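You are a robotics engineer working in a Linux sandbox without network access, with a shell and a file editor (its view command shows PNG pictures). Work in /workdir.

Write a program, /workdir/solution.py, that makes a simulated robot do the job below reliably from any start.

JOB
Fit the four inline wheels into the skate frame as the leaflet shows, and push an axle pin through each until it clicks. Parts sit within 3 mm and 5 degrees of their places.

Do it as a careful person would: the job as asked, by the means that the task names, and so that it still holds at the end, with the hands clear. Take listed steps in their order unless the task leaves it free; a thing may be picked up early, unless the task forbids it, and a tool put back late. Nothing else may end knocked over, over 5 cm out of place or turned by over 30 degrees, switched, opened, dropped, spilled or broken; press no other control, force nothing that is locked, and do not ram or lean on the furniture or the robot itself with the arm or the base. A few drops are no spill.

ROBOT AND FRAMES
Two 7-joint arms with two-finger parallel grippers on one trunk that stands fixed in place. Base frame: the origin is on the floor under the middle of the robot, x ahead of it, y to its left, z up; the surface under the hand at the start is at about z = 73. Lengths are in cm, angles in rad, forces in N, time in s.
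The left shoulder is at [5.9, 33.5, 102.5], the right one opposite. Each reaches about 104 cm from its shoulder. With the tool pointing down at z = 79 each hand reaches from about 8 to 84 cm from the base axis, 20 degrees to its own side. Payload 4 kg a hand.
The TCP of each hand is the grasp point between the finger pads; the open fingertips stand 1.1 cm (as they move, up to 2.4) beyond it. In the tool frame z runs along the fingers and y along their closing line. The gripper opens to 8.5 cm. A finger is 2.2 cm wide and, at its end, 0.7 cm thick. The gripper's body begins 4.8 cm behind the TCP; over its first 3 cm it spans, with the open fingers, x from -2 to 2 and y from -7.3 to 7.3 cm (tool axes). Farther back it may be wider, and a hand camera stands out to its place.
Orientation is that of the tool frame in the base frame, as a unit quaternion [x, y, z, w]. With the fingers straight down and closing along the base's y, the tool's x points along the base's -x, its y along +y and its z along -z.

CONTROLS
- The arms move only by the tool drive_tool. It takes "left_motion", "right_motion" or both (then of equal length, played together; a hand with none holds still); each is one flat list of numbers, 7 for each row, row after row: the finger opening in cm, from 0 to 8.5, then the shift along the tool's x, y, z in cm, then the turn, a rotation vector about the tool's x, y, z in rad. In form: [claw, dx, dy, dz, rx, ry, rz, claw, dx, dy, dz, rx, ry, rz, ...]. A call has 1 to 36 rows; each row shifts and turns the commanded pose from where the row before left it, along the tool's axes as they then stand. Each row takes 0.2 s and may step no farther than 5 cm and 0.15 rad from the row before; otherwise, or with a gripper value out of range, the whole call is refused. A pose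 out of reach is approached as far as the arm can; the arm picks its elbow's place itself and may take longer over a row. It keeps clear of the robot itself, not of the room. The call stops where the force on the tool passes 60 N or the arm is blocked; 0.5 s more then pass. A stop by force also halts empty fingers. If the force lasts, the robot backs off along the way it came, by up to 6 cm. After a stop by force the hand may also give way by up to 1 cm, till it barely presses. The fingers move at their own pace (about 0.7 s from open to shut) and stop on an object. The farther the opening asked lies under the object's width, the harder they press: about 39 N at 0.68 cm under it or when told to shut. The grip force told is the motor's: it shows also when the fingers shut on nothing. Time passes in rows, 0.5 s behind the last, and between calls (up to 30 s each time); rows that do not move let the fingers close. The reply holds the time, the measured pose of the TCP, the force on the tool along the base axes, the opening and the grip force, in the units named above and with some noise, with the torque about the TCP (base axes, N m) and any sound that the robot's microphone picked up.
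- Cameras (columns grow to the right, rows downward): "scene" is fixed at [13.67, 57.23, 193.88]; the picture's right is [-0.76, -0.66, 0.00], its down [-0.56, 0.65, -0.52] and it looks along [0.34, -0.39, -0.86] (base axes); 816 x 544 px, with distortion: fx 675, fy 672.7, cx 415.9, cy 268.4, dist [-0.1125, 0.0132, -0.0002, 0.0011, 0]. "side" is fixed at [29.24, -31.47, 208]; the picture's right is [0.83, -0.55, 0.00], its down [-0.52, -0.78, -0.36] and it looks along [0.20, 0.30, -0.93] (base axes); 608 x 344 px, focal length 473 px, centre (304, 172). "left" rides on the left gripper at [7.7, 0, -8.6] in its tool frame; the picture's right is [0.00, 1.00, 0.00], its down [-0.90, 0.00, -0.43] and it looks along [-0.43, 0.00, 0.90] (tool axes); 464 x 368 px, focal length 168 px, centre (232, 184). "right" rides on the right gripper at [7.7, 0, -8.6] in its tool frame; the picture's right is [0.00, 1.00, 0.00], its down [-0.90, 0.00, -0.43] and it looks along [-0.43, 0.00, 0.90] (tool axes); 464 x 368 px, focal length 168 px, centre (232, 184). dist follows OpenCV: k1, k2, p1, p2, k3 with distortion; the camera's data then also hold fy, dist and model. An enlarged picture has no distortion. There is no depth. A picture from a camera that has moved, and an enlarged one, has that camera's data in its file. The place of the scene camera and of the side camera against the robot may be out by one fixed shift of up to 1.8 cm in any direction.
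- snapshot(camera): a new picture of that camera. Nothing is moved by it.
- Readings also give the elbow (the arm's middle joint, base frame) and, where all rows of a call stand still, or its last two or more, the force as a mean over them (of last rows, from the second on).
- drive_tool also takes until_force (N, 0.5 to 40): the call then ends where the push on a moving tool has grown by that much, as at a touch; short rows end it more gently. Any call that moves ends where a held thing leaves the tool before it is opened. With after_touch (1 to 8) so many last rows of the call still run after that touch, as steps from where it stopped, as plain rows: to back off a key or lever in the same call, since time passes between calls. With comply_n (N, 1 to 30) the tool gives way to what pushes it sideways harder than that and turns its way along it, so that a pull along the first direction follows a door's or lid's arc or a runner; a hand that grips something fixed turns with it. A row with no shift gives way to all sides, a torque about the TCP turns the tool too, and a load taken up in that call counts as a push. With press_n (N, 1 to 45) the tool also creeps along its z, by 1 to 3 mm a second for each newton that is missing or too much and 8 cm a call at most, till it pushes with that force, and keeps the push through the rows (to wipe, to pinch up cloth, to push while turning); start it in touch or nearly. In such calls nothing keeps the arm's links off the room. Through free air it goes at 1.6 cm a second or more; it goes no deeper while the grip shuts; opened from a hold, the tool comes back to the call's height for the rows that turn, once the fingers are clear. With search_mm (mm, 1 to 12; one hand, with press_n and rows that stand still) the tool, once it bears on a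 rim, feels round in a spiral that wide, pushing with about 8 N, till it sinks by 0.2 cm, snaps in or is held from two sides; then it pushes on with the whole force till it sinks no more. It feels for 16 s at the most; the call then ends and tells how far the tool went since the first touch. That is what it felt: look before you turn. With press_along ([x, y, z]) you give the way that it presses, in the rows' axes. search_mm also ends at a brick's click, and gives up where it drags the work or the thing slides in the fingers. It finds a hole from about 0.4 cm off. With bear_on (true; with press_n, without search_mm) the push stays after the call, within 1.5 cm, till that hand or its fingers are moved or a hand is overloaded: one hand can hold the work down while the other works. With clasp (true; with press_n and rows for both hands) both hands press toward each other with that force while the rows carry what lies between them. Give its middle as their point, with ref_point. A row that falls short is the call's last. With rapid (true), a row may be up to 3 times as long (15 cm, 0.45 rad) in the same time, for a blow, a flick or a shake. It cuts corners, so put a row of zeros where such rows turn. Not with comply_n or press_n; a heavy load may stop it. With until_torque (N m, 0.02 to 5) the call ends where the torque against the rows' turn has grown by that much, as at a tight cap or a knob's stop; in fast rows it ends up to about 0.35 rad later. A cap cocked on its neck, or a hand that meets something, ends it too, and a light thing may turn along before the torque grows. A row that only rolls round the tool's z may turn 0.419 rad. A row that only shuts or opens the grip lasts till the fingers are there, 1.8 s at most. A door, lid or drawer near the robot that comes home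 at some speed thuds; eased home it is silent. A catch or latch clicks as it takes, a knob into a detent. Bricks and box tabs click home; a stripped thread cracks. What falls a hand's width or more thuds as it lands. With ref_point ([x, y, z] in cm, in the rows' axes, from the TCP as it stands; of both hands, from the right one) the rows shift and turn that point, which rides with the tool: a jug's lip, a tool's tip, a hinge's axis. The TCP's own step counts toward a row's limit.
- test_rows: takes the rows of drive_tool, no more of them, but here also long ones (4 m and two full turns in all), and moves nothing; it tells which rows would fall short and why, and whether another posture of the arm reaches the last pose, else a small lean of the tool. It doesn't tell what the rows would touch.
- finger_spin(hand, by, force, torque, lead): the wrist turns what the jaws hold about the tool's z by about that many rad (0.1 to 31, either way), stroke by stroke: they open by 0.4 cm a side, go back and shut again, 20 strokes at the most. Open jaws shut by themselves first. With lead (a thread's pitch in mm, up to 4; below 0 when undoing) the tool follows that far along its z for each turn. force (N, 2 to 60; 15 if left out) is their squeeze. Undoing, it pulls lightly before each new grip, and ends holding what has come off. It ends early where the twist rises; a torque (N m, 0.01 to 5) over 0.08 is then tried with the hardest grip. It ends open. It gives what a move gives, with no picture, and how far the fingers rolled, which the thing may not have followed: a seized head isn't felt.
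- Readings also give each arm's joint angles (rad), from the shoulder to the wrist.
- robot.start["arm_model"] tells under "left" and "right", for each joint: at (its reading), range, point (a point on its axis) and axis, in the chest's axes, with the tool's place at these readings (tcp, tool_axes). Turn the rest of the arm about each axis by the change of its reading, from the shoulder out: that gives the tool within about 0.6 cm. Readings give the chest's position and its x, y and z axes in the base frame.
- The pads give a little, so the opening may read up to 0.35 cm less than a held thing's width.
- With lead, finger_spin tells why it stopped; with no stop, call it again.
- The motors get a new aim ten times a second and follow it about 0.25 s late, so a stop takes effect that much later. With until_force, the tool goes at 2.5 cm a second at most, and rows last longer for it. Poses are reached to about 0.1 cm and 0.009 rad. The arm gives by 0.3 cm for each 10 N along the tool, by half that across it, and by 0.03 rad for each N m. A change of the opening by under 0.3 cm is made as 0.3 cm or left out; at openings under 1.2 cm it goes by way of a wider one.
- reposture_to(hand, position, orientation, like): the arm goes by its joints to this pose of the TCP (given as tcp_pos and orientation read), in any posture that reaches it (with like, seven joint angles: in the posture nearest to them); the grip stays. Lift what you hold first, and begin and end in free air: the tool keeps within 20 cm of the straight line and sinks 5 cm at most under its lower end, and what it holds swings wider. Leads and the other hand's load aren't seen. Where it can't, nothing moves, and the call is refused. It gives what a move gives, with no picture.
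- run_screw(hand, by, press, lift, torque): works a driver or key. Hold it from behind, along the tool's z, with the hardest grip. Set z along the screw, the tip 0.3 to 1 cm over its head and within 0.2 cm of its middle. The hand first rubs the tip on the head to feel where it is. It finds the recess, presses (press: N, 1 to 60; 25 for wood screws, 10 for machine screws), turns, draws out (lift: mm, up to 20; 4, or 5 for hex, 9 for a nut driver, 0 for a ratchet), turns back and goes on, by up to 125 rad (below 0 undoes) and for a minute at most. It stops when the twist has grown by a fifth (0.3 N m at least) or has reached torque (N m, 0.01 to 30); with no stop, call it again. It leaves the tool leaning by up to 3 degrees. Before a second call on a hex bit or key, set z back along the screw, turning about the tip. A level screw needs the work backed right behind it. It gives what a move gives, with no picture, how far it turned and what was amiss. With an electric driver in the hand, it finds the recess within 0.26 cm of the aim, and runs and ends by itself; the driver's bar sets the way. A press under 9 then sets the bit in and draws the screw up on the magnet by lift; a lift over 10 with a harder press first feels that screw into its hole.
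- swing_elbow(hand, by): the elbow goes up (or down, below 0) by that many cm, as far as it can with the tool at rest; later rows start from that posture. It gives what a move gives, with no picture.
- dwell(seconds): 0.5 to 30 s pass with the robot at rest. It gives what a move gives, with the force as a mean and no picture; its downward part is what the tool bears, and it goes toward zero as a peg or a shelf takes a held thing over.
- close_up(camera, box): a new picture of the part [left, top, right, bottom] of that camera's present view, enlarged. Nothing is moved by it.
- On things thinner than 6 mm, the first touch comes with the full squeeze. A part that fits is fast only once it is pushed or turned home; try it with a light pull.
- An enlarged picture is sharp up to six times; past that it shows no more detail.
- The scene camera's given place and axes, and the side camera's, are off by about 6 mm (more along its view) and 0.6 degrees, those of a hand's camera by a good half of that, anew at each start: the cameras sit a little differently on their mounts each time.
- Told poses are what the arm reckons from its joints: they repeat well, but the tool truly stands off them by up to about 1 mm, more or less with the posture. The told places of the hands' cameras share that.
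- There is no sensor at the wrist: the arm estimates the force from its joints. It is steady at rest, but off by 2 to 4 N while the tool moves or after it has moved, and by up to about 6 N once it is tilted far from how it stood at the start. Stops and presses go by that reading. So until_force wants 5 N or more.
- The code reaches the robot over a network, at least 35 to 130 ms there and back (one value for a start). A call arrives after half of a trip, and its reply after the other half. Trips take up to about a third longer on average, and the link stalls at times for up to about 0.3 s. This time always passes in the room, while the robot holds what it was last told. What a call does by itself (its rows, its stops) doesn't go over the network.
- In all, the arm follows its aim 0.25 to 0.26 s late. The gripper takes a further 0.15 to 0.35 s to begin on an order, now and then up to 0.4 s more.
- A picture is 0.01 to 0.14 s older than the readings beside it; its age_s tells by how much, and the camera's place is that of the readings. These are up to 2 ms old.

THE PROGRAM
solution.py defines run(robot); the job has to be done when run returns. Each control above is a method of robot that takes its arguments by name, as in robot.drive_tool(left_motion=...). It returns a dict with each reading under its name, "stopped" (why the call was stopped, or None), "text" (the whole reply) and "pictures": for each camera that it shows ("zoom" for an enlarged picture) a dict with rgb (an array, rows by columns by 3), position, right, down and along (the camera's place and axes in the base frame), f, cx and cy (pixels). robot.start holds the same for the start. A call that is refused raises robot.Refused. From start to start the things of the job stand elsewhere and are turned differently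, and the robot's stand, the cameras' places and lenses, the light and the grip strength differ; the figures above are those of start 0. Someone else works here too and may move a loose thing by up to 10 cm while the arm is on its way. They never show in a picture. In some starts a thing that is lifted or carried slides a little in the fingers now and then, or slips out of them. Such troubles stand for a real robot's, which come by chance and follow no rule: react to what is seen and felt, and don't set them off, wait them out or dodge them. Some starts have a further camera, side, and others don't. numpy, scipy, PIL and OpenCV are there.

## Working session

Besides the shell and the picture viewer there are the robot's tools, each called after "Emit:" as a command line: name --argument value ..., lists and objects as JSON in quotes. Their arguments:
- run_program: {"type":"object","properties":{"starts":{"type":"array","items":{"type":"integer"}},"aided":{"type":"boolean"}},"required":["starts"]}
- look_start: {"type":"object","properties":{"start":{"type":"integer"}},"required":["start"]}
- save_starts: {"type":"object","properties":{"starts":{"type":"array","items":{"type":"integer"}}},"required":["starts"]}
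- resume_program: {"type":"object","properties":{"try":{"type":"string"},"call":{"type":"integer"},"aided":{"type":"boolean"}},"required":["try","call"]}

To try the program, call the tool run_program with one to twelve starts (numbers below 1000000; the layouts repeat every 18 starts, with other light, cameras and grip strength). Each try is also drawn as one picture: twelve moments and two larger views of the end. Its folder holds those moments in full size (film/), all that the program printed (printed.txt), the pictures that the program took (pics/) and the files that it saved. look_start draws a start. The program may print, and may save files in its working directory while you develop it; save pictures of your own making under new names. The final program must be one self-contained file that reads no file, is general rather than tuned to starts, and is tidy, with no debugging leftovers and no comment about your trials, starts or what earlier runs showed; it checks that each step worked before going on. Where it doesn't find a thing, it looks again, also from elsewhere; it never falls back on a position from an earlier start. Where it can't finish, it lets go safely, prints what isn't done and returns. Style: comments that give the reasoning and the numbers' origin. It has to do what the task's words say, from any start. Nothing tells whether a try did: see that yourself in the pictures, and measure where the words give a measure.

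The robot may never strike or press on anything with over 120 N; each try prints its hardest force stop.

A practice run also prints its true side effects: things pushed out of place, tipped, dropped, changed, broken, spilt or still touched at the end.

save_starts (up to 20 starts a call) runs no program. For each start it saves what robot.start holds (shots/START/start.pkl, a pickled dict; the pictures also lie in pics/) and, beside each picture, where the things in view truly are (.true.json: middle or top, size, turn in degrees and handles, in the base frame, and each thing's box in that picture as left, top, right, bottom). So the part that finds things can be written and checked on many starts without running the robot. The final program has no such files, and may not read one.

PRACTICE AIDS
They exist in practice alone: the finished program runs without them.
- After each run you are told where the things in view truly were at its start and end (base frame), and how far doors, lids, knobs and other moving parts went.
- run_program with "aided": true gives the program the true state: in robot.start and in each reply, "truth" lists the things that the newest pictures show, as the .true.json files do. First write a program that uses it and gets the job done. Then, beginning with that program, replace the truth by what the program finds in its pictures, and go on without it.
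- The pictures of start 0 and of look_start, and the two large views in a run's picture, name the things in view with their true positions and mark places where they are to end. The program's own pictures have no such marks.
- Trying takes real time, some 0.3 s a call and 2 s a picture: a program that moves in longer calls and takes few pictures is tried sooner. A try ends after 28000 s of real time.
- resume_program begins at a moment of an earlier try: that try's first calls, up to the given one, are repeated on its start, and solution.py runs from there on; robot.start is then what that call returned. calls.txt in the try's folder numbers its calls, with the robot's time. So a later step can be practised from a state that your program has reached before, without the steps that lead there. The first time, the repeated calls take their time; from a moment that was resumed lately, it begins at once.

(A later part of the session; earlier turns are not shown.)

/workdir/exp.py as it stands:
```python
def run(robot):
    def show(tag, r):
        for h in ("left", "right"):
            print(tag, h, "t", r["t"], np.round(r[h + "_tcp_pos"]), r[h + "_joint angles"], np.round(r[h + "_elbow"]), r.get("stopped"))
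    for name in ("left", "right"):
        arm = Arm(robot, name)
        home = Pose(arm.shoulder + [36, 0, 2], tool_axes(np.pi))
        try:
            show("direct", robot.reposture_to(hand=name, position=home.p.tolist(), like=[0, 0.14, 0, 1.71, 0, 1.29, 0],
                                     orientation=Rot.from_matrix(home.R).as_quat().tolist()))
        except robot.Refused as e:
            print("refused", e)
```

```bash
cd /workdir && cat src/6_job.py
```

```text
# ---------------------------------------------------------------- the job

# The leaflet's steps 2 and 3: orange wheels into the end slots, then teal ones between them.
COLOUR_AT = {SLOTS[0]: "orange", SLOTS[3]: "orange", SLOTS[1]: "teal", SLOTS[2]: "teal"}
EASY_TILT = 0.45
STAND_OFF = 0.9             # of a pin's tip from the wall, for the last look
FREE_DEPTH = 2.05           # a pin slides in by 1.2 cm at least and by this much at most before its lock resists
TRIES, TRIES_PER_GRIP = 16, 3


def on_board(parts, stand, board):
    """What loose parts stand in, as poses with their boxes, and the board under them if all four are known."""
    fixtures = [(part, stand) for part in parts]
    if len(parts) == 4:
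        fixtures.append((Pose(np.mean([part.p for part in parts], axis=0), parts[0].R), board))
    return fixtures


class Job:
    def __init__(self, robot):
        self.robot = robot
        self.arms = self.left, self.right = Arm(robot, "left"), Arm(robot, "right")
        self.wheel_arm, self.pin_arm = self.arms
        self.leaflet = self.frame = self.bare = None
        self.loose = {"orange": [], "teal": [], "pin": []}      # where the loose parts were last seen
        self.fixtures, self.empty_holders, self.failed_grips = [], [], []
        self.wheels_in, self.pins_in, self.pins_home = [], [], []       # by their holes

    # ---- reaching

    def gaps(self, points, frame, holes):
        """How far points lie from the table and all on it, with the frame there and wheels at those holes."""
        boxes = [(frame, WALLS), (frame, PLATE), (self.leaflet, SHEET), *self.fixtures]
        wheels = self.loose["orange"] + self.loose["teal"] + [slot(frame, hole) for hole in holes]
        return np.min([points[:, 2] - TABLE, *(gaps_to_box(points, *thing) for thing in boxes),
                       *(gaps_to_wheel(points, wheel) for wheel in wheels)], axis=0)

    def hand_room(self, tool, frame, holes):
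        return (self.gaps(tool.world(HAND_BALLS[:, :3]), frame, holes) - HAND_BALLS[:, 3]).min()

    def finger_room(self, tool, *openings):
        points = np.concatenate([finger_points(opening) for opening in openings])
        return self.gaps(tool.world(points), self.frame, self.wheels_in).min()

    def make_way_for(self, arm):
        for other in self.arms:
            if other is not arm:
                other.park()
        arm.rise()

    def approach(self, arm, poses_for, styles, drawback=lambda *style: 0):
        """Picks the easiest style in which poses_for(*style) can be reached, and hovers over its first pose."""
        def route(style):
            poses = poses_for(*style)
            return [arm.lifted(poses[0]), *poses]

        def cost(style):
            poses = route(style)
            spans, twists = np.transpose([arm.posture(pose) for pose in poses])
            if spans.max() > FULL_SPAN - 0.8 or spans.min() < LEAST_SPAN:
                return np.inf
            room = min(self.hand_room(pose, self.frame, self.wheels_in) for pose in poses)
            # In radians of lean: a nearly straight arm is soft, and a wrist near its stop has no play.
            return (np.linalg.norm(poses[1].lean_and_yaw()[0]) + 0.06 * max(0, spans.max() - 69)
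                    + max(0, abs(twists - np.pi).max() - 2.7) + 0.015 * abs(twists[0] - arm.twist)
                    + 0.1 * max(0, 2.5 - room) + drawback(*style)) if room > 0.5 else np.inf

        self.make_way_for(arm)
        for price, style in sorted(((cost(style), style) for style in styles), key=lambda option: option[0])[:24]:
            spins = arm.plan(route(style)) if price < np.inf else None
            if spins:
                arm.cruise(route(style)[0], spins[0])
                return style
        raise OutOfReach(f"the {arm.name} hand finds no way to its goal")

    def over_frame(self, arm, poses_for, styles):
        """Like approach, for poses that go by the frame, which is looked at from there."""
        blind = []      # styles in which too little of the frame showed, though it had not moved
        for _ in range(4):
            before = self.frame
            style = self.approach(arm, poses_for, styles, lambda *style: sum(distance(style, b) < 0.25 for b in blind))
            if self.see_frame(arm) < 1.5:
                return style
            if distance(self.frame.p, before.p) < 1:
                blind.append(style)
        raise Trouble("the frame is not where it was seen")

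    # ---- looking about

    def overviews(self, arm):
        """Wide views: from where the hand is, then from several places over the table."""
        self.make_way_for(arm)
        yield arm.look()
        for x, y in ((55, 24), (56, 2), (52, 44), (50, -16), (64, 22)):
            arm.travel([x, y * arm.side, 104], OVERVIEW_PITCH, 0.0)
            yield arm.look()

    def survey(self):
        """Calibrates the hand cameras and finds the leaflet, the frame, the parts and the bare table."""
        views = []
        for arm in self.arms:
            arm.calibrate([[55, y * arm.side, 104] for y in (24, 32, 18)])
            arm.gains = white_balance(arm.picture())
            views.append(arm.look())
        scene = self.robot.snapshot(camera="scene")["pictures"]["scene"]
        self.leaflet, _ = find_leaflet([*views, View(scene, gains=white_balance(scene))])
        self.bare = np.any([(sample(view.mask("wood"), view.project(TABLE_MAP)) > 0.5)
                            & view.inside(view.project(TABLE_MAP)) & view.sees(TABLE_MAP) for view in views], axis=0)
        for colour in ("orange", "teal"):
            self.loose[colour] = sorted(find_wheels(views[0], colour, self.leaflet)[:2], key=lambda wheel: wheel.p[0])
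        wheels = self.loose["orange"] + self.loose["teal"]
        # A wide view shows the red heads; which way the shafts point takes an enlarged one.
        heads = [blob.middle + 4 * CUBE for blob in find_blobs(views[1], "pin", PIN_Z, self.leaflet)
                 if all(distance(blob.middle, wheel.p) > 5 for wheel in wheels)]
        self.loose["pin"] = find_pins(self.right.look(np.concatenate(heads)), self.leaflet)[:4] if heads else []
        self.fixtures = on_board(wheels, HOLDER, WHEEL_BOARD) + on_board(self.loose["pin"], REST, PIN_BOARD)
        self.frame = self.frame_in(itertools.chain(views, self.overviews(self.left)))

    def frame_in(self, views):
        for view in views:
            frame = find_frame(view, self.leaflet)
            if frame:
                return frame
        raise Trouble("the frame is out of sight")

    def see_frame(self, arm):
        """Takes the frame's pose from a new picture. Returns how far its holes are from where they were."""
        before = self.frame
        view = arm.look(before.world(np.r_[PLATE, CHANNEL]))
        frame, share = fit_frame(view, before, 0.6, [hole for hole in SLOTS if hole not in self.pins_in])
        if share < 0.62:
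            frame = self.frame_in(self.overviews(arm))
            # It has been pushed, not turned about, so its label still faces the same way.
            self.frame = Pose(frame.p, part_axes(before.yaw + wrap(2 * (frame.yaw - before.yaw)) / 2))
            return np.inf
        self.frame = frame
        holes = box(SLOTS, [0], [0])
        return distance(frame.world(holes), before.world(holes)).max()

    def find_label(self):
        """Turns the frame's axes so that +y is the side with the size label.

        The print is legible only from 40 degrees or more off the vertical. A labelled wall's contrast
        is about 3 or more, a plain one's about 1 or less.
        """
        def side(flip):
            return Pose(self.frame.p, part_axes(self.frame.yaw + flip))

        def vantage(flip, out):
            return [Pose(side(flip).world([0, out, CLEAR_Z - HOLE_Z]), tool_axes(side(flip).yaw - np.pi / 2))]

        contrasts = {}
        for arm in (self.left, self.right, self.left):
            styles = [(flip, out) for flip in (0, np.pi) if flip not in contrasts for out in (15, 17)]
            if not styles:
                break
            try:
                flip, _ = self.over_frame(arm, vantage, styles)
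            except OutOfReach:
                continue
            view = arm.look(side(flip).world(box((-4, 4), [WALL], (-4, -2))))
            contrasts[flip] = label_contrast(view, side(flip))
            if not 1.2 < contrasts[flip] < 2.4:
                break
        if not contrasts:
            raise Trouble("neither wall of the frame can be seen from the side")
        self.frame = side(max((0, np.pi), key=lambda flip: contrasts.get(flip, 1.7)))

    # ---- finding parts that have fallen or been moved

    def known(self, kind):
        """The outlines of the parts of a kind that are accounted for, loose or fitted."""
        if kind == "pin":
            fitted = [box((hole - 1, hole + 1), (WALL, WALL + 1.5), (-1, 1)) for hole in self.pins_in]
            return [pin.world(1.2 * HEAD) for pin in self.loose[kind]] + [self.frame.world(head) for head in fitted]
        fitted = [slot(self.frame, hole) for hole in self.wheels_in if COLOUR_AT[hole] == kind]
        return [wheel.world(1.1 * WHEEL) for wheel in self.loose[kind] + fitted]

    def search(self, arm, kind):
        """Looks about until all the parts of a kind are accounted for, or there is nowhere left to look."""
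        def complete():
            return len(self.known(kind)) >= (4 if kind == "pin" else 2)

        if complete():
            return
        self.see_frame(arm)
        tried = []
        for view in self.overviews(arm):
            view.blinds += self.known(kind)
            places = [blob.middle for blob in find_blobs(view, kind, TABLE + 2, self.leaflet)]
            for place in sorted(places, key=lambda place: distance(place, self.frame.p)):
                if all(distance(place, other) > 1.5 for other in tried):
                    tried.append(place)
                    with contextlib.suppress(OutOfReach):
                        self.examine(arm, kind, place)
                    if complete():
                        return

    def two_views(self, arm, place):
        """Enlarged views of a place from well apart, with the frame as little in the way as may be."""
        def vantage(yaw, tilt):
            return [holding(tool_axes(yaw, tilt), np.array([2, 0, 15]), place)]

        def drawback(*style):
            eye = vantage(*style)[0].world(MOUNT.p)
            return (hidden(eye, place + box((-2, 0, 2), (-2, 0, 2), [-1]), self.frame, CHANNEL).mean()
                    + 2 * any(distance(eye, view.pose.p) < 9 for view in views))

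        views = []
        for _ in range(2):
            self.approach(arm, vantage, itertools.product(YAWS, (-0.5, -0.25, 0, 0.25, 0.5)), drawback)
            views.append(arm.look(place + 5.5 * CUBE))
        return views

    def examine(self, arm, kind, place):
        """Notes a part near that place, if there is one: as fitted if it is in its place, else as the next to take."""
        views = self.two_views(arm, place)
        for view in views:
            view.blinds += self.known(kind)
        blobs, middle = match_blobs(views, kind, place, self.leaflet)
        if not blobs:
            return
        if kind == "pin":
            part, share = locate_pin(blobs, middle)
            along, out, up = self.frame.local(middle)
            holes = [hole for hole in SLOTS if np.hypot(along - hole, up) < 0.7 and 0 < out < WALL + SHAFT_LENGTH]
        else:
            part, share = locate_wheel(blobs, middle, kind, self.frame)
            holes = [hole for hole in SLOTS if COLOUR_AT[hole] == kind and share > 0.5
                     and distance(slot(self.frame, hole).p, part.p) < 0.5]
        fitted = self.pins_in if kind == "pin" else self.wheels_in
        if holes:
            fitted += [hole for hole in holes if hole not in fitted]
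        elif share > 0.5 and part.p[2] > TABLE:
            self.loose[kind].insert(0, part)

    # ---- moving the frame within reach

    def strain(self, frame):
        """The greatest lean of a hand that the remaining work would need with the frame there."""
        ways = -np.sin(TILTS)[:, None] * frame.R[:, 0] + np.cos(TILTS)[:, None] * UP
        needs = [(self.left, [hole, 0, CEILING + WHEEL_RADIUS - HOLE_Z], HELD_WHEEL.p[2])
                 for hole in SLOTS if hole not in self.wheels_in]
        needs += [(self.right, [hole, out, CLEAR_Z - HELD_PIN.p[2] - HOLE_Z], HELD_PIN.p[2])
                  for hole in SLOTS if hole not in self.pins_home for out in (0, 7)]
        worst = 0.0
        for arm, place, lever in needs:      # each cm that even the best lean leaves wanting counts as 0.5 rad
            spans = distance(frame.world(place) + (lever + WRIST_TO_TCP) * ways, arm.shoulder)
            worst = max(worst, (abs(TILTS) + 0.5 * np.maximum(0, spans - (FULL_SPAN - 2))).min())
        return worst

    def crowding(self, frame):
        """By how many cm the right hand would lack room, at the end holes or at the loose pins."""
        tools = [laying(frame.world([hole, WALL + SHAFT_LENGTH + STAND_OFF, 0]), frame.yaw - np.pi / 2, HELD_PIN, 0)
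                 for hole in (SLOTS[0], SLOTS[3])]
        tools += [laying(pin.p, pin.yaw, HELD_PIN, 0) for pin in self.loose["pin"]]
        return max(0, 1.5 - min(self.hand_room(tool, frame, SLOTS) for tool in tools))

    def better_place(self):
        """The least shift and turn of the frame over bare table that makes the work easy, or None."""
        def trouble(frame):
            return 40 * max(0, self.strain(frame) - 0.8 * EASY_TILT) + 4 * self.crowding(frame)

        if self.strain(self.frame) < EASY_TILT and self.crowding(self.frame) < 0.7:
            return None
        self.bare |= (abs(self.frame.local(TABLE_MAP)[..., :2]) < (15, 6.5)).all(-1)
        free = ndimage.binary_erosion(ndimage.binary_closing(self.bare))
        for part in itertools.chain(*self.loose.values()):
            free &= distance(TABLE_MAP[..., :2], part.p[:2]) > 4
        foot = box(np.linspace(-13, 13, 14), np.linspace(-5, 5, 6), [0])
        options = []
        for dx, dy, spin in box(np.arange(-12, 12.1, 1.5), np.arange(-12, 12.1, 1.5), np.arange(-0.45, 0.46, 0.15)):
            way = [Pose(self.frame.p + [s * dx, s * dy, 0], part_axes(self.frame.yaw + s * spin)) for s in (0.5, 1)]
            cells = np.concatenate([frame.world(foot) for frame in way]) - TABLE_MAP[0, 0]
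            if ndimage.map_coordinates(free, cells.T[:2], order=0).all():
                options.append((trouble(way[1]) + 0.4 * np.hypot(dx, dy) + 3 * abs(spin), way[1]))
        price, place = min(options, key=lambda option: option[0], default=(np.inf, None))
        return place if price < trouble(self.frame) - 0.5 else None

    def make_room(self):
        """Slides the frame nearer if the hands could not work on it where it stands."""
        place = self.better_place()
        if not place:
            return
        arm = min((arm for arm in self.arms if not arm.load), key=lambda arm: distance(arm.shoulder, self.frame.p))
< truncated lines 286-294 >
...THER_WAY))
        arm.move(arm.lifted(start))
        if arm.creep(start, 9) > 0.6:
            raise Trouble("the fingers met something on their way round the frame")
        arm.grip(0)
        if abs(arm.opening - 2 * WALL) < 0.4:
            for goal in slide:
                if arm.drive(between(arm.aim, goal, arm.spin_to(goal), 0.4, 0.03) + [goal]):
                    break
        arm.grip(6.5)
        arm.rise()
        self.frame = place
        self.see_frame(arm)

    # ---- taking parts

    def take(self, arm, kind):
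        """Takes the next loose part of a kind, in the easiest way for which there is room."""
        def drawback(grip):
            # The touch of a fingertip is harmless, so lack of room only counts against a grip.
            room = self.finger_room(grip.tool, grip.opening, grip.width)
            room_aside = self.finger_room(grip.tool.shifted(0.6 * UP), grip.opening)
            failures = sum(distance(grip.tool.world(5 * CUBE), tool.world(5 * CUBE)).max() < 1.5
                           for tool in self.failed_grips)
            return grip.price + 10 * max(0, -room) + max(0, 0.6 - room_aside) + failures

        name = kind if kind == "pin" else f"{kind} wheel"
        if not self.loose[kind]:
            raise OutOfReach(f"the {arm.name} hand finds no loose {name}")
        part = seen = self.loose[kind].pop(0)
        grips = pin_grips(part) if kind == "pin" else face_grips(part) + tyre_grips(part)
        grip, = self.approach(arm, lambda grip: [grip.tool], [(grip,) for grip in grips], drawback)
        arm.grip(grip.opening)
        for capture in (1.0, 0.4):      # from the hover, and again with the fingertips just over the part
            if kind == "pin":
                view = arm.look(seen.world(np.r_[HEAD, SHAFT]))
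                seen, share = fit_pin([view], seen, [0.5, 0.5, 0.05, 0.15, 0.01], 0.65 * capture)
            else:
                view = arm.look(seen.world(1.3 * WHEEL))
                seen, share = fit_wheel([view], kind, BASE, seen, [1, 1, 0.05, 0.1, 0.02], capture, self.frame)
            if share < 0.5:
                raise Trouble(f"the {name} is not where it was seen")
            tool = seen.carry(part.relative(grip.tool))
            arm.settle(tool.shifted((3 if kind == "pin" else 4.4) * UP))
        self.failed_grips.append(tool)
        if arm.creep(tool, 8) > 0.35:
            raise Trouble(f"the fingers met something beside the {name}")
        arm.grip(0)
        closed = arm.opening
        if abs(closed - grip.width) > 0.3:
            arm.grip(grip.opening)
            raise Trouble(f"the fingers shut to {closed:.1f} cm, not on the {name}'s {grip.width} cm")
        self.failed_grips.clear()
        if kind != "pin" and abs(seen.p[2] - WHEEL_Z) < 0.3 and abs(seen.rise) < 0.1:
            self.empty_holders.append(Pose(seen.p, part_axes(seen.yaw)).at_height(WHEEL_Z))
        arm.load = replace(grip, tool=tool)
        arm.rise()

    def see_holder(self, arm, holder):
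        """Where the seat of an empty holder is now, or None. It is pictured beside the held wheel."""
        def vantage(yaw):
            return [holding(tool_axes(yaw), np.array([7, 0, 13]), holder.p)]

        def looks(view, pose):
            return [(pose.world(HOLDER), "wood", 120, view.sees)]

        self.approach(arm, vantage, [(yaw,) for yaw in YAWS])
        view = arm.look(holder.world(1.4 * HOLDER))
        found, counts = fit_part([view], BASE, holder, looks, [1, 1, 0.02, 0.1, 0.005], 0.8)
        return found if support(counts) > 0.5 else None

    def lay_on_table(self, arm):
        """Lays the held part down as it was lifted, but for a turn, where there is room all round to take it again."""
        def poses(spot, yaw):
            axes = turn(yaw * UP) @ grip.tool.R
            lowest = (np.r_[grip.outline(), finger_points(grip.width)] @ axes[2]).min()
            return [Pose(spot - [*(axes @ grip.held.p)[:2], lowest], axes)]

        grip = arm.load
        inland = ndimage.distance_transform_edt(ndimage.binary_closing(self.bare))[::4, ::4]
        spots = TABLE_MAP[::4, ::4][inland > 5]
        spots = spots[self.gaps(spots + 8 * UP, self.frame, self.wheels_in) > 7.9]
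        spots = sorted(spots, key=lambda spot: distance(spot, self.frame.p) + distance(spot, arm.shoulder))[:20]
        tool, = poses(*self.approach(arm, poses, itertools.product(spots, YAWS)))
        arm.move(tool.shifted(2 * UP))
        arm.creep(tool, 6)
        arm.release(grip.opening)
        arm.rise()

    def set_down(self, arm):
        """Frees a hand. A wheel is stood in a holder if one can be reached, where its faces can be gripped."""
        while arm.load.shape is WHEEL and self.empty_holders:
            with contextlib.suppress(OutOfReach):
                seat = self.see_holder(arm, self.empty_holders.pop())
                if seat:
                    self.lower_wheel(arm, seat, HOLDER[:, 2].max())
                    self.wheel_arm, self.pin_arm = self.arms
                    return
        self.lay_on_table(arm)

    # ---- wheels

    def hover_over_slot(self, arm, hole):
        def poses(flip, tilt):
            return [laying(slot(self.frame, hole).p + 7 * UP, self.frame.yaw + np.pi / 2 + flip, HELD_WHEEL, tilt)]

        self.over_frame(arm, poses, EITHER_WAY)

    def lower_wheel(self, arm, seat, rim):
        """Lowers the wheel past a rim until the fingers nearly touch; the cradle below centres it as it sinks."""
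        def tool(flip, roll):
            return laying(seat.p, seat.yaw + flip, grip.held, roll)

        def poses(*style):
            return [tool(*style).shifted(height * UP) for height in (entry + 0.7, 2)]

        def fall(*style):
            """How far over its seat the wheel has to be let go. The rim guides it from 0.9 cm under its entry on."""
            return next((height for height in np.arange(0.05, entry - 0.9, 0.15)
                         if self.finger_room(tool(*style).shifted(height * UP), grip.width, opening) > 0.2), np.inf)

        grip = arm.load
        entry, opening = rim + WHEEL_RADIUS, grip.width + 0.8
        styles = [style for style in itertools.product((0, np.pi), np.radians(np.arange(-180, 180, 4)))
                  if abs(tool(*style).R[2, 1]) < 0.04 and tool(*style).R[2, 2] < 0.2]      # with the closing line level
        style = self.approach(arm, poses, styles, lambda *style: 0.2 * fall(*style))
        arm.settle(poses(*style)[0])
        if arm.creep(tool(*style).shifted(fall(*style) * UP), 14) > 0.9:       # rubbing along a wall takes up to 8 N
            raise Trouble("the wheel stuck above its seat")
        arm.release(opening)
        arm.rise()

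    def seat_wheel(self, arm, hole):
        grip = arm.load
        self.hover_over_slot(arm, hole)
        view = arm.look(arm.pose.world(grip.held.world(1.3 * WHEEL)))
        view.blinds = []
        held, share = fit_wheel([view], COLOUR_AT[hole], arm.pose, grip.held, [0.5, 0.05, 0.5, 0.05, 0.05], 1.2)
        if share < 0.5:
            raise Trouble("the wheel cannot be made out in the fingers")
        grip.held = held
        self.lower_wheel(arm, slot(self.frame, hole), WALL_TOP)

    def is_seated(self, arm, hole):
        arm.claw = 5.0
        self.hover_over_slot(arm, hole)
        place = slot(self.frame, hole)
        wheel, share = fit_wheel([arm.look(place.world(1.2 * WHEEL))], COLOUR_AT[hole], place, BASE,
                                 [0.1, 0.5, 0.5, 0.03, 0.03], 0.5, self.frame)
        return share > 0.5 and np.linalg.norm(wheel.p) < 0.5

    def mount_wheel(self, hole):
        arm = self.wheel_arm
        self.make_room()
        if not arm.load:
            self.search(arm, COLOUR_AT[hole])
            if hole in self.wheels_in:
                return
            self.take(arm, COLOUR_AT[hole])
        self.seat_wheel(arm, hole)
        if not self.is_seated(arm, hole):
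            raise Trouble("the wheel is not seen in its seat")
        self.wheels_in.append(hole)

    # ---- pins

    def has_entered(self, arm, mouth):
        """Whether the held pin is in far enough to stay; one that is stuck may have pushed the frame away instead."""
        pin = arm.pose.carry(arm.load.held)
        ring, share = fit_ring(arm.look(mouth + 2 * CUBE), self.frame, mouth, pin, [0.1, 0.5, 0.01], 0.6)
        return share > 0.4 and SHAFT_LENGTH - pin.local(ring)[0] > 0.8

    def start_pin(self, arm, hole):
        """Slides the held pin through the near wall and into the wheel, as far as it goes freely."""
        def tool(mouth, out, roll):
            # Half a millimetre high: the loose frame can rise to a pin, but cannot sink to one.
            place = mouth + self.frame.R @ [0, SHAFT_LENGTH + out, 0.05]
            return laying(place, self.frame.yaw - np.pi / 2, grip.held, roll)

        def tools(roll):
            return [tool(self.frame.world([hole, WALL, 0]), out, roll) for out in (STAND_OFF, -FREE_DEPTH)]

        grip = arm.load
        roll, = self.over_frame(arm, tools, [(tilt,) for tilt in TILTS])
        for _ in range(3):      # looks again whenever the look has called for a large correction
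            before = tools(roll)[0]
            arm.move(before.at_height(arm.aim.p[2]))
            arm.move(before)
            view = arm.look(np.r_[arm.pose.world(grip.outline()), self.frame.world(RING + [hole, WALL, 0])])
            held, share = fit_held_pin(view, arm.pose, grip.held)
            mouth, ring_share = fit_ring(view, self.frame, self.frame.world([hole, WALL, 0]), arm.pose.carry(held),
                                         [0.3, 0.07, 0.1], 0.35)
            if share < 0.5 or ring_share < 0.5:
                raise Trouble("the pin or its hole cannot be made out")
            grip.held = held
            if distance(tool(mouth, STAND_OFF, roll).p, before.p) < 0.6:
                break
        arm.settle(tool(mouth, 0.4, roll))
        arm.sounds = ""
        if FREE_DEPTH - arm.creep(tool(mouth, -FREE_DEPTH, roll), 8) < 1.1 or not self.has_entered(arm, mouth):
            arm.move(tool(mouth, STAND_OFF, roll), 0.5)
            raise Trouble("the pin stuck at the mouth of its hole")
        arm.release(3.6)
        self.pins_in.append(hole)
        arm.rise()

    def pin_gap(self, arm, hole):
        """How far the pin's head stands off the wall, or None if no pin is seen in that hole."""
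        def looks(view, pin):
            return [(pin.world(HEAD), "red", 90, view.sees)]

        view = arm.look(self.frame.world(box((hole - 1, hole + 1), (WALL, WALL + 4.5), (-1, 1))))
        axis = self.frame.carry(Pose([hole, WALL, 0], part_axes(-np.pi / 2)))
        fits = [fit_part([view], axis, BASE.shifted([-gap, 0, 0]), looks, [0.5, 0.1, 0.03, 0.02, 0.02], 0.4)
                for gap in np.arange(0, 3.1, 0.6)]
        pin, counts = max(fits, key=lambda found: support(found[1]))
        return -pin.p[0] if support(counts) > 0.4 else None

    def click_pin(self, arm, hole):
        """Squeezes the pin home between its head and the far wall.

        Its lock takes some 20 N, and the loose frame would slide away from half that push.
        """
        home = 2 * WALL + HEAD_LENGTH
        span = home + SHAFT_LENGTH - FREE_DEPTH
        arm.claw = OPEN
        style = self.over_frame(arm, lambda *style: [pinch_grip(self.frame, hole, span, *style)], EITHER_WAY)
        gap = self.pin_gap(arm, hole)
        if gap is None:
            self.pins_in.remove(hole)
            raise Trouble("the pin is not in its hole")
        start = pinch_grip(self.frame, hole, home + gap, *style)
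        arm.claw = min(OPEN, home + gap + 1.5)
        arm.settle(start.shifted(4 * UP))
        if arm.creep(start, 8) > 0.5:
            raise Trouble("the fingers met something beside the pin's head")
        arm.grip(home + gap + 0.3)
        openings = list(np.repeat(np.linspace(home + gap, home, 6), 2))
        # The fingers press only as hard as they are asked to shut beyond what they hold.
        arm.drive([pinch_grip(self.frame, hole, opening, *style) for opening in openings],
                  [opening - 0.5 for opening in openings])
        arm.grip(0)
        arm.grip(home + 2.5)
        arm.rise()
        self.see_frame(arm)
        gap = self.pin_gap(arm, hole)
        if gap is None or gap > (0.25 if "snap" in arm.sounds else 0.08):
            raise Trouble("the pin has not clicked home")
        self.pins_home.append(hole)

    def mount_pin(self, hole):
        arm = self.pin_arm
        self.make_room()
        if not arm.load and hole not in self.pins_in:
            self.search(arm, "pin")
        if hole not in self.pins_in:
            if not arm.load:
                self.take(arm, "pin")
            self.start_pin(arm, hole)
        self.click_pin(arm, hole)

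    # ---- the whole

    def attempt(self, step, *args):
        """Runs a step; after trouble it clears the parts and begins the step again from what is seen.

        A grip that keeps failing is given up for a fresh one. The left hand is for the wheels and
        the right one for the pins, but they swap when a fallen part takes one beyond its reach.
        """
        self.wheel_arm, self.pin_arm = self.arms
        patience = TRIES_PER_GRIP
        for _ in range(TRIES):
            try:
                for arm in self.arms:
                    arm.rise()
                    if arm.flipped:
                        self.make_way_for(arm)
                        arm.reposture()
                    if arm.load and patience <= 0:
                        self.set_down(arm)
                        patience = TRIES_PER_GRIP
                return step(*args)
            except (Trouble, self.robot.Refused) as trouble:
                print(f"Trouble: {trouble}.")
                patience -= 1
                if isinstance(trouble, OutOfReach):
                    self.wheel_arm, self.pin_arm, patience = self.pin_arm, self.wheel_arm, 0
                if not any(arm.load for arm in self.arms):
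                    patience = TRIES_PER_GRIP
        raise Trouble("too many tries")

    def work(self):
        self.attempt(self.survey)
        self.attempt(self.find_label)
        for hole in COLOUR_AT:
            self.attempt(self.mount_wheel, hole)
        for hole in SLOTS:
            self.attempt(self.mount_pin, hole)

    def withdraw(self):
        for arm in self.arms:
            if arm.load:
                self.set_down(arm)
            arm.park()


def run(robot):
    job = Job(robot)
    try:
        job.work()
        print("All four wheels are in the frame and all four pins have clicked home.")
    except Trouble:
        print(f"Not done: {4 - len(job.wheels_in)} wheels are not in the frame "
              f"and {4 - len(job.pins_home)} pins have not clicked home.")
    with contextlib.suppress(Trouble):
        job.attempt(job.withdraw)
```

```bash
cd /workdir && cat src/4_arm.py src/5_grips.py && sed -n 280,298p src/6_job.py
```

```text
# ---------------------------------------------------------------- one arm

class Arm:
    """An arm with its hand camera. Rows shift the commanded pose, so that pose is kept as `aim`."""

    def __init__(self, robot, name):
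        self.robot, self.name = robot, name
        model = robot.start["arm_model"][name]
        self.shoulder = np.add(robot.start["chest position"], model["point"][1])
        self.side = np.sign(self.shoulder[1])
        self.sense = np.sign(np.dot(model["axis"][6], np.array(model["tool_axes"])[:, 2]))
        self.mount, self.gains, self.sounds = MOUNT, 1.0, ""
        self.load = None        # the Grip with which the fingers hold a part
        self.read(robot.start)
        self.aim, self.claw = self.pose, OPEN

    def read(self, reply):
        own = {key.split("_", 1)[-1]: value for key, value in reply.items() if key.startswith(self.name + "_")}
        self.pose = Pose(own["tcp_pos"], Rot.from_quat(own["orientation"]).as_matrix())
        self.opening = own["opening"]
        self.joints = own["joint angles"]
        self.twist = np.pi - self.sense * self.joints[6]
        self.sounds += str(reply.get("heard", ""))
        return reply

    def posture(self, pose):
        """With the elbow up: the span from shoulder to wrist, and the last joint's twist, from 0 to 2 pi."""
        wrist = pose.world([0, 0, -WRIST_TO_TCP]) - self.shoulder
        span, line = np.linalg.norm(wrist), unit(wrist)
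        along = min((span ** 2 + UPPER_ARM ** 2 - FOREARM ** 2) / (2 * span), UPPER_ARM)
        elbow = along * line + np.sqrt(UPPER_ARM ** 2 - along ** 2) * unit(UP - line * line[2])
        x, y, _ = (wrist - elbow) @ pose.R
        return span, np.arctan2(-y, -x) % (2 * np.pi)

    def windings(self, goals):
        """Ways round from goal to goal, as lists of yaw changes, those that spare the last joint first.

        That joint stops 3.05 rad from its middle; a swing of the elbow can add some 0.8 rad.
        """
        ways = [(0.0, self.twist + wrap(self.posture(self.aim)[1] - self.twist), [])]
        for a, b in zip([self.aim, *goals], goals):
            short = wrap(b.lean_and_yaw()[1] - a.lean_and_yaw()[1])
            change = short + wrap(self.posture(b)[1] - self.posture(a)[1] - short)
            laps = (0, -2 * np.pi, 2 * np.pi) if min(a.p[2], b.p[2]) > CLEAR_Z - 0.5 else (0,)
            ways = [(cost + abs(short + lap) + 20 * max(0, abs(twist + change + lap - np.pi) - 2.9),
                     twist + change + lap, spins + [short + lap])
                    for cost, twist, spins in ways for lap in laps if abs(twist + change + lap - np.pi) < 3.9]
        return [spins for _, _, spins in sorted(ways)]

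    def rows(self, poses, claws=None):
        flat = []
        for a, b, claw in zip([self.aim, *poses], poses, claws or itertools.repeat(self.claw)):
            flat += [claw, *a.local(b.p), *Rot.from_matrix(a.R.T @ b.R).as_rotvec()]
        return {f"{self.name}_motion": [float(value) for value in flat]}

    def plan(self, goals):
        """The yaw changes with which the arm reaches all the goals in turn, or None."""
        for spins in self.windings(goals)[:2]:
            path = [pose for leg in zip([self.aim, *goals], goals, spins) for pose in between(*leg, 15, 0.5)]
            if f"{self.name} hand would fall short" not in self.robot.test_rows(**self.rows(path)):
                return spins
        return None

    def drive(self, poses, claws=None, **options):
        """Plays poses as rows. Returns why the move ended early, or None."""
        for k in range(0, len(poses), 36):
            batch = poses[k:k + 36]
            stopped = self.read(self.robot.drive_tool(**self.rows(batch, claws), **options))["stopped"]
            self.aim = self.pose if stopped else batch[-1]
            if self.load and (self.opening < 0.6 or "left the tool" in str(stopped)):
                self.load = None
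                self.robot.dwell(seconds=2)      # for the part to come to rest
                raise Trouble(f"the part has slipped out of the {self.name} hand")
            if stopped:
                return stopped
        return None

    def follow(self, path):
        """Moves through free air and comes to rest, so that a picture fits the readings."""
        stopped = self.drive(path + path[-1:] * 2)
        if stopped or distance(self.pose.p, path[-1].p) > 0.7:
            self.aim = self.pose
            raise Trouble(f"the {self.name} hand did not arrive: {stopped or 'it fell short'}")

    def spin_to(self, goal):
        return wrap(goal.lean_and_yaw()[1] - self.aim.lean_and_yaw()[1])

    def move(self, goal, step=2.0):
        """A short, straight move."""
        self.follow(between(self.aim, goal, self.spin_to(goal), step, 0.13))

    def settle(self, goal):
        """A short move, made again from the measured pose while that is a millimetre or a degree off."""
        for _ in range(3):
            self.move(goal, 1.0)
            if distance(self.pose.p, goal.p) < 0.1 and Rot.from_matrix(self.pose.R.T @ goal.R).magnitude() < 0.017:
                return
            self.aim = self.pose

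    def creep(self, goal, force):
        """A slow, straight move that ends at a touch. Returns how far short of the goal it ended."""
        path = between(self.aim, goal, self.spin_to(goal), 0.35, 0.02)
        self.drive(path + path[-1:], until_force=force)
        return distance(self.pose.p, goal.p)

    def grip(self, opening):
        self.claw = opening
        self.drive([self.aim] * 2)

    def release(self, opening):
        self.load = None
        self.grip(opening)

    def lifted(self, pose):
        """That pose, raised if need be till the hand and its load clear all the parts."""
        lowest = (HAND_BALLS[:, :3] @ pose.R[2] - HAND_BALLS[:, 3]).min()
        if self.load:
            lowest = min(lowest, (self.load.outline() @ pose.R[2]).min())
        return pose.at_height(max(pose.p[2], CLEAR_Z, CEILING - lowest))

    def rise(self):
        if self.lifted(self.aim).p[2] > self.aim.p[2] + 0.3:
            self.move(self.lifted(self.aim))

    def cruise(self, goal, spin):
        self.follow([self.lifted(pose) for pose in between(self.aim, goal, spin, 3.0, 0.13)])

    @property
    def flipped(self):
        """Whether shoulder, elbow or wrist is bent the other way, where the joints' stops cut into the arm's reach."""
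        return min(self.joints[1], self.joints[5]) < 0 or abs(self.joints[2]) > 2.2

    def reposture(self):
        """Takes up the home posture. The hand swings about, so it first goes to that place, high over the table."""
        home = Pose(self.shoulder + HOME, tool_axes(np.pi))
        self.drive(between(self.aim, Pose(home.p, self.aim.R), 0, 3.0, 0.13))
        self.read(self.robot.reposture_to(hand=self.name, position=home.p.tolist(), like=HOME_JOINTS,
                                          orientation=Rot.from_matrix(home.R).as_quat().tolist()))
        self.aim = self.pose

    def travel(self, place, pitch=0.0, yaw=None):
        """Goes to a place high over the table; without a yaw, in the one that leaves the wrist as it is."""
        self.rise()
        goals = [Pose(place, tool_axes(a, pitch)) for a in (np.arange(0, 6.2, 0.3) if yaw is None else [yaw])]
        for _ in range(2):
            goal = min(goals, key=lambda pose: abs(self.posture(pose)[1] - np.clip(self.twist, 0.6, 5.7)))
            spins = self.plan([goal])
            if spins:
                return self.cruise(goal, spins[0])
            self.reposture()
        raise OutOfReach(f"the {self.name} hand cannot get to {np.round(place)}")

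    def park(self):
        """Beside the trunk, out of the other arm's way."""
        place = np.array([35, 50 * self.side, 102])
        if distance(self.aim.p, place) > 2:
            self.travel(place)

    def picture(self, points=None):
        """A picture of the hand camera, enlarged round the given points, up to the six times that stay sharp."""
        if points is None:
            return self.robot.snapshot(camera=self.name)["pictures"][self.name]
        d = self.pose.carry(self.mount).local(points)
        uv = (HAND_PICTURE / 2 + HAND_FOCUS * d[:, :2] / np.maximum(d[:, 2:], 1)).clip(0, HAND_PICTURE)
        size = HAND_PICTURE * np.clip(((np.ptp(uv, axis=0) + 20) / HAND_PICTURE).max(), 1 / 6, 0.95)
        corner = np.clip((uv.min(0) + uv.max(0) - size) / 2, 0, HAND_PICTURE - size)
        reply = self.robot.close_up(camera=self.name, box=[float(value) for value in (*corner, *(corner + size))])
        return reply["pictures"]["zoom"]

    def look(self, points=None):
        picture = self.picture(points)
        blinds = gripper(self.opening) + ([self.load.outline()] if self.load else [])
        return View(picture, self.pose.carry(self.mount), self.gains, [self.pose.world(solid) for solid in blinds])

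    def calibrate(self, places):
        """Pictures the open pads from here and from those places, until both stand out all round.

        Only the pads stay dark in the brightest of several pictures; dark things behind them drop out.
        """
        pictures = {}
        for place in [None, *places]:
            if place:
                self.travel(place, OVERVIEW_PITCH, 0.0)
            for side in (-1, 1):
                new = self.picture(self.pose.world(pad(OPEN, side)))
                pictures[side] = {**new, "rgb": np.maximum(new["rgb"], pictures.get(side, new)["rgb"])}
            if place:
                mount, share = calibrate(pictures.values(), self.opening)
                if share > 0.85:
                    break
        self.mount = mount


# ---------------------------------------------------------------- ways to hold things

TILTS = np.radians(np.arange(-40, 41, 4))       # the far end of the table is reached only with a leaning hand
YAWS = np.arange(0, 6.2, 0.4)
EITHER_WAY = list(itertools.product((0, np.pi), TILTS))
# Parts as they are mostly held, in tool axes. The fingertips reach to a wheel's middle, so that it can
# slide a little and stay. A pin's head is taken from behind the rails of its rest, its tip in the camera's view.
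HELD_WHEEL = Pose([0, 0, 2.3], tool_axes(np.pi / 2).T)
HELD_PIN = Pose([-1.15, 0, 1.2], tool_axes(0).T)


@dataclass
class Grip:
    """A way to take a part."""
    tool: Pose
    held: Pose          # the part in tool axes, once the fingers have shut
    shape: np.ndarray
    width: float        # of the part between the pads
    opening: float      # of the fingers as they come down
    price: float        # how awkward it is, in radians of lean

    def outline(self):
        return self.held.world(self.shape)


def laying(place, yaw, held, roll):
    """The tool pose that has a held part at a place, its axis level along the yaw; it may roll about that axis."""
    return holding(part_axes(yaw) @ turn([roll, 0, 0]) @ held.R.T, held.p, place)


def reaching_round(point, axes, width, aside, below):
    """The tool pose whose pads, shut to a width, have the point `aside` from their middle and end `below` under it."""
    lowest = min((pad(width, side) @ axes[2]).min() for side in (-1, 1))
    return holding(axes, np.array([aside, 0, (lowest + below - aside * axes[2, 0]) / axes[2, 2]]), point)


def face_grips(wheel):
    """Closing on the faces of a wheel that leans by up to 0.6 rad, the fingers set it upright on its lowest point.

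    The shallower grip is for a wheel that has to be drawn out of a wrong slot.
    """
    if abs(wheel.rise) > 0.62:
        return []
    upright = Pose(wheel.p + 2.2 * (UP - part_axes(wheel.yaw, wheel.rise)[:, 2]), part_axes(wheel.yaw))
    opening = round(min(OPEN, 5 + 8.8 * abs(wheel.R[2, 0])), 1)
    grips = []
    for (flip, tilt), less in itertools.product(EITHER_WAY, (0, 1.5)):
        tool = laying(upright.p, upright.yaw + flip, HELD_WHEEL.shifted([0, 0, less]), tilt)
        grips.append(Grip(tool, tool.relative(upright), WHEEL, WHEEL_WIDTH, opening, 0.4 * less))
    return grips


def tyre_grips(wheel):
    """A wheel that lies is taken across its tyre, with the pads 0.1 cm off the table.

    To stand it up the hand has to turn by a right angle, so the more it leans now, the less it leans over the slot.
    """
    grips = []
    for yaw, pitch in itertools.product(wheel.yaw + np.arange(24) * np.pi / 12, np.radians(np.arange(-45, 46, 10))):
        axes = tool_axes(yaw, pitch)
        to_camera, across, along = wheel.R[:, 0] @ axes
        if abs(across) < 0.1:
            lean = np.arcsin(abs(along))
            camera_low = max(0, lean - 1) if to_camera * along < 0 else 0
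            tool = reaching_round(wheel.p, axes, 2 * WHEEL_RADIUS, 0.35 * np.sin(pitch), WHEEL_WIDTH / 2 - 0.1)
            grips.append(Grip(tool, tool.relative(wheel), WHEEL, 2 * WHEEL_RADIUS, OPEN, 1 + 2 * lean + 2 * camera_low))
    return grips


def pin_grips(pin):
    """By its head: deep on its rest, and with the pads 0.1 cm off the ground where it lies on something flat.

    With the pin level, the hand must not lean over the frame by more than 0.3 rad nor its camera hang too low.
    """
    grips = []
    for pitch, roll, opening in itertools.product((-0.2, 0, 0.2, 0.4, 0.6), (-0.2, -0.1, 0, 0.1, 0.2), (3.6, 2.6)):
        if -0.3 < pitch - pin.rise < 0.8:
            axes = tool_axes(pin.yaw, pitch, roll)
            for aside, below in ((-0.55, 1.25), (0.75 * np.sin(pitch) - 0.2, HEAD_WIDTH / 2 - 0.1)):
                tool = reaching_round(pin.world([-0.6, 0, 0]), axes, HEAD_WIDTH, aside, below)
                price = 0.5 * abs(pitch - pin.rise) + abs(roll) + 0.15 * (3.6 - opening) + 0.6 * (1.25 - below)
                held = Pose(tool.local(pin.p) * [1, 0, 1], HELD_PIN.R @ part_axes(0, pin.rise - pitch))
                grips.append(Grip(tool, held, HEAD, HEAD_WIDTH, opening, price))
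    return grips


def pinch_grip(frame, hole, opening, flip, tilt):
    """The tool pose with one pad on the far wall and the other facing the pin's head.

    The pin's tip has to come 0.2 cm out of the far wall. So the hand rolls a little: the near
    fingertip is level with the pin's axis, and the far one bears on the wall 0.5 cm above it.
    """
    axes = tool_axes(frame.yaw + flip, tilt) @ turn([0.11 * np.cos(flip), 0, 0])
    return holding(axes, np.array([0, 0, fingertip(opening) + 0.25]), frame.world([hole, opening / 2 - WALL, 0]))


    def make_room(self):
        """Slides the frame nearer if the hands could not work on it where it stands."""
        place = self.better_place()
        if not place:
            return
        arm = min((arm for arm in self.arms if not arm.load), key=lambda arm: distance(arm.shoulder, self.frame.p))

        def grips(flip, tilt):
            # Drawn up by 1.3 cm, the soft arm takes most of the frame's weight, so it slides without tipping.
            start, end = (holding(tool_axes(frame.yaw + flip, tilt), np.array([0, 0, 0.4]), frame.p)
                          for frame in (self.frame, place))
            return [start, start.shifted(1.3 * UP), end.shifted(1.3 * UP), end]

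        arm.claw = 6.5
        start, *slide = grips(*self.over_frame(arm, grips, EITHER_WAY))
        arm.move(arm.lifted(start))
        if arm.creep(start, 9) > 0.6:
            raise Trouble("the fingers met something on their way round the frame")
        arm.grip(0)
```

```bash
cd /workdir && ls runs/039_start315 && head -30 runs/039_start315/printed.txt && sed -n 95,145p runs/039_start315/calls.txt | cut -c1-260; cat build.sh; ls *.py
```

```text
calls.txt
film
film.png
pics
printed.txt
solution.py
Trouble: the part has slipped out of the left hand.
Trouble: the wheel stuck above its seat.
Trouble: it found no way there; nothing moved.
Trouble: it found no way there; nothing moved.
Trouble: it found no way there; nothing moved.
Trouble: it found no way there; nothing moved.
Trouble: it found no way there; nothing moved.
Trouble: it found no way there; nothing moved.
Trouble: it found no way there; nothing moved.
Trouble: it found no way there; nothing moved.
Trouble: it found no way there; nothing moved.
Trouble: it found no way there; nothing moved.
Trouble: it found no way there; nothing moved.
Trouble: it found no way there; nothing moved.
Trouble: it found no way there; nothing moved.
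Trouble: it found no way there; nothing moved.
Not done: 2 wheels are not in the frame and 4 pins have not clicked home.
Trouble: it found no way there; nothing moved.
Trouble: it found no way there; nothing moved.
Trouble: it found no way there; nothing moved.
Trouble: it found no way there; nothing moved.
Trouble: it found no way there; nothing moved.
Trouble: it found no way there; nothing moved.
Trouble: it found no way there; nothing moved.
Trouble: it found no way there; nothing moved.
Trouble: it found no way there; nothing moved.
Trouble: it found no way there; nothing moved.
Trouble: it found no way there; nothing moved.
Trouble: it found no way there; nothing moved.
Trouble: it found no way there; nothing moved.
95 116.7 s drive_tool
96 118.3 s drive_tool
97 120.5 s drive_tool
98 120.7 s test_rows
99 122.3 s drive_tool
100 125.0 s dwell
101 125.1 s close_up
102 125.3 s snapshot
103 125.5 s test_rows
104 127.8 s drive_tool
105 127.9 s close_up
106 128.0 s test_rows
107 132.3 s drive_tool
108 132.4 s close_up
109 133.0 s test_rows
110 136.0 s drive_tool
111 138.0 s drive_tool
112 138.1 s close_up
113 140.8 s drive_tool
114 140.9 s close_up
115 142.2 s drive_tool
116 145.6 s drive_tool
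117 147.5 s drive_tool
118 149.7 s drive_tool
119 149.9 s test_rows
120 153.4 s drive_tool
121 153.5 s close_up
122 153.7 s close_up
123 155.0 s drive_tool
124 155.1 s test_rows
125 159.9 s drive_tool
126 161.7 s drive_tool
127 164.8 s drive_tool
128 166.6 s drive_tool
129 170.2 s drive_tool
130 171.8 s drive_tool
131 172.8 s drive_tool
132 173.7 s drive_tool
133 174.6 s drive_tool
134 175.5 s drive_tool
135 176.4 s drive_tool
136 177.3 s drive_tool
137 178.2 s drive_tool
138 179.1 s drive_tool
139 180.1 s drive_tool
140 181.0 s drive_tool
141 181.9 s drive_tool
142 182.8 s drive_tool
143 183.7 s drive_tool
144 184.6 s drive_tool
145 185.5 s drive_tool
#!/bin/bash
# ./build.sh            clean program
# ./build.sh dev [exp.py]   with the recorder (and an experiment's overrides)
cd /workdir
cat src/*.py > solution.py
[ -n "$2" ] && { echo; echo; cat "$2"; } >> solution.py
[ "$1" = dev ] && cat dev.py >> solution.py
python3 -c "import ast;ast.parse(open('solution.py').read())" && wc -l solution.py
ba.py
ba2.py
bm.py
col.py
collect.py
dep.py
dep2.py
dep3.py
dev.py
dl.py
exp.py
exp1.py
exp_drop.py
exp_flat.py
exp_paths.py
fg.py
fg2.py
fg3.py
fg4.py
geo.py
grab.py
ld.py
lf.py
lf2.py
lib0.py
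mont.py
ortho.py
pinch.py
post.py
reach.py
rp.py
solution.py
summ.py
t2v.py
t_cal.py
t_label.py
t_shape.py
t_shape2.py
tf.py
tf2.py
th.py
th2.py
th3.py
th4.py
th5.py
tp.py
tv.py
```

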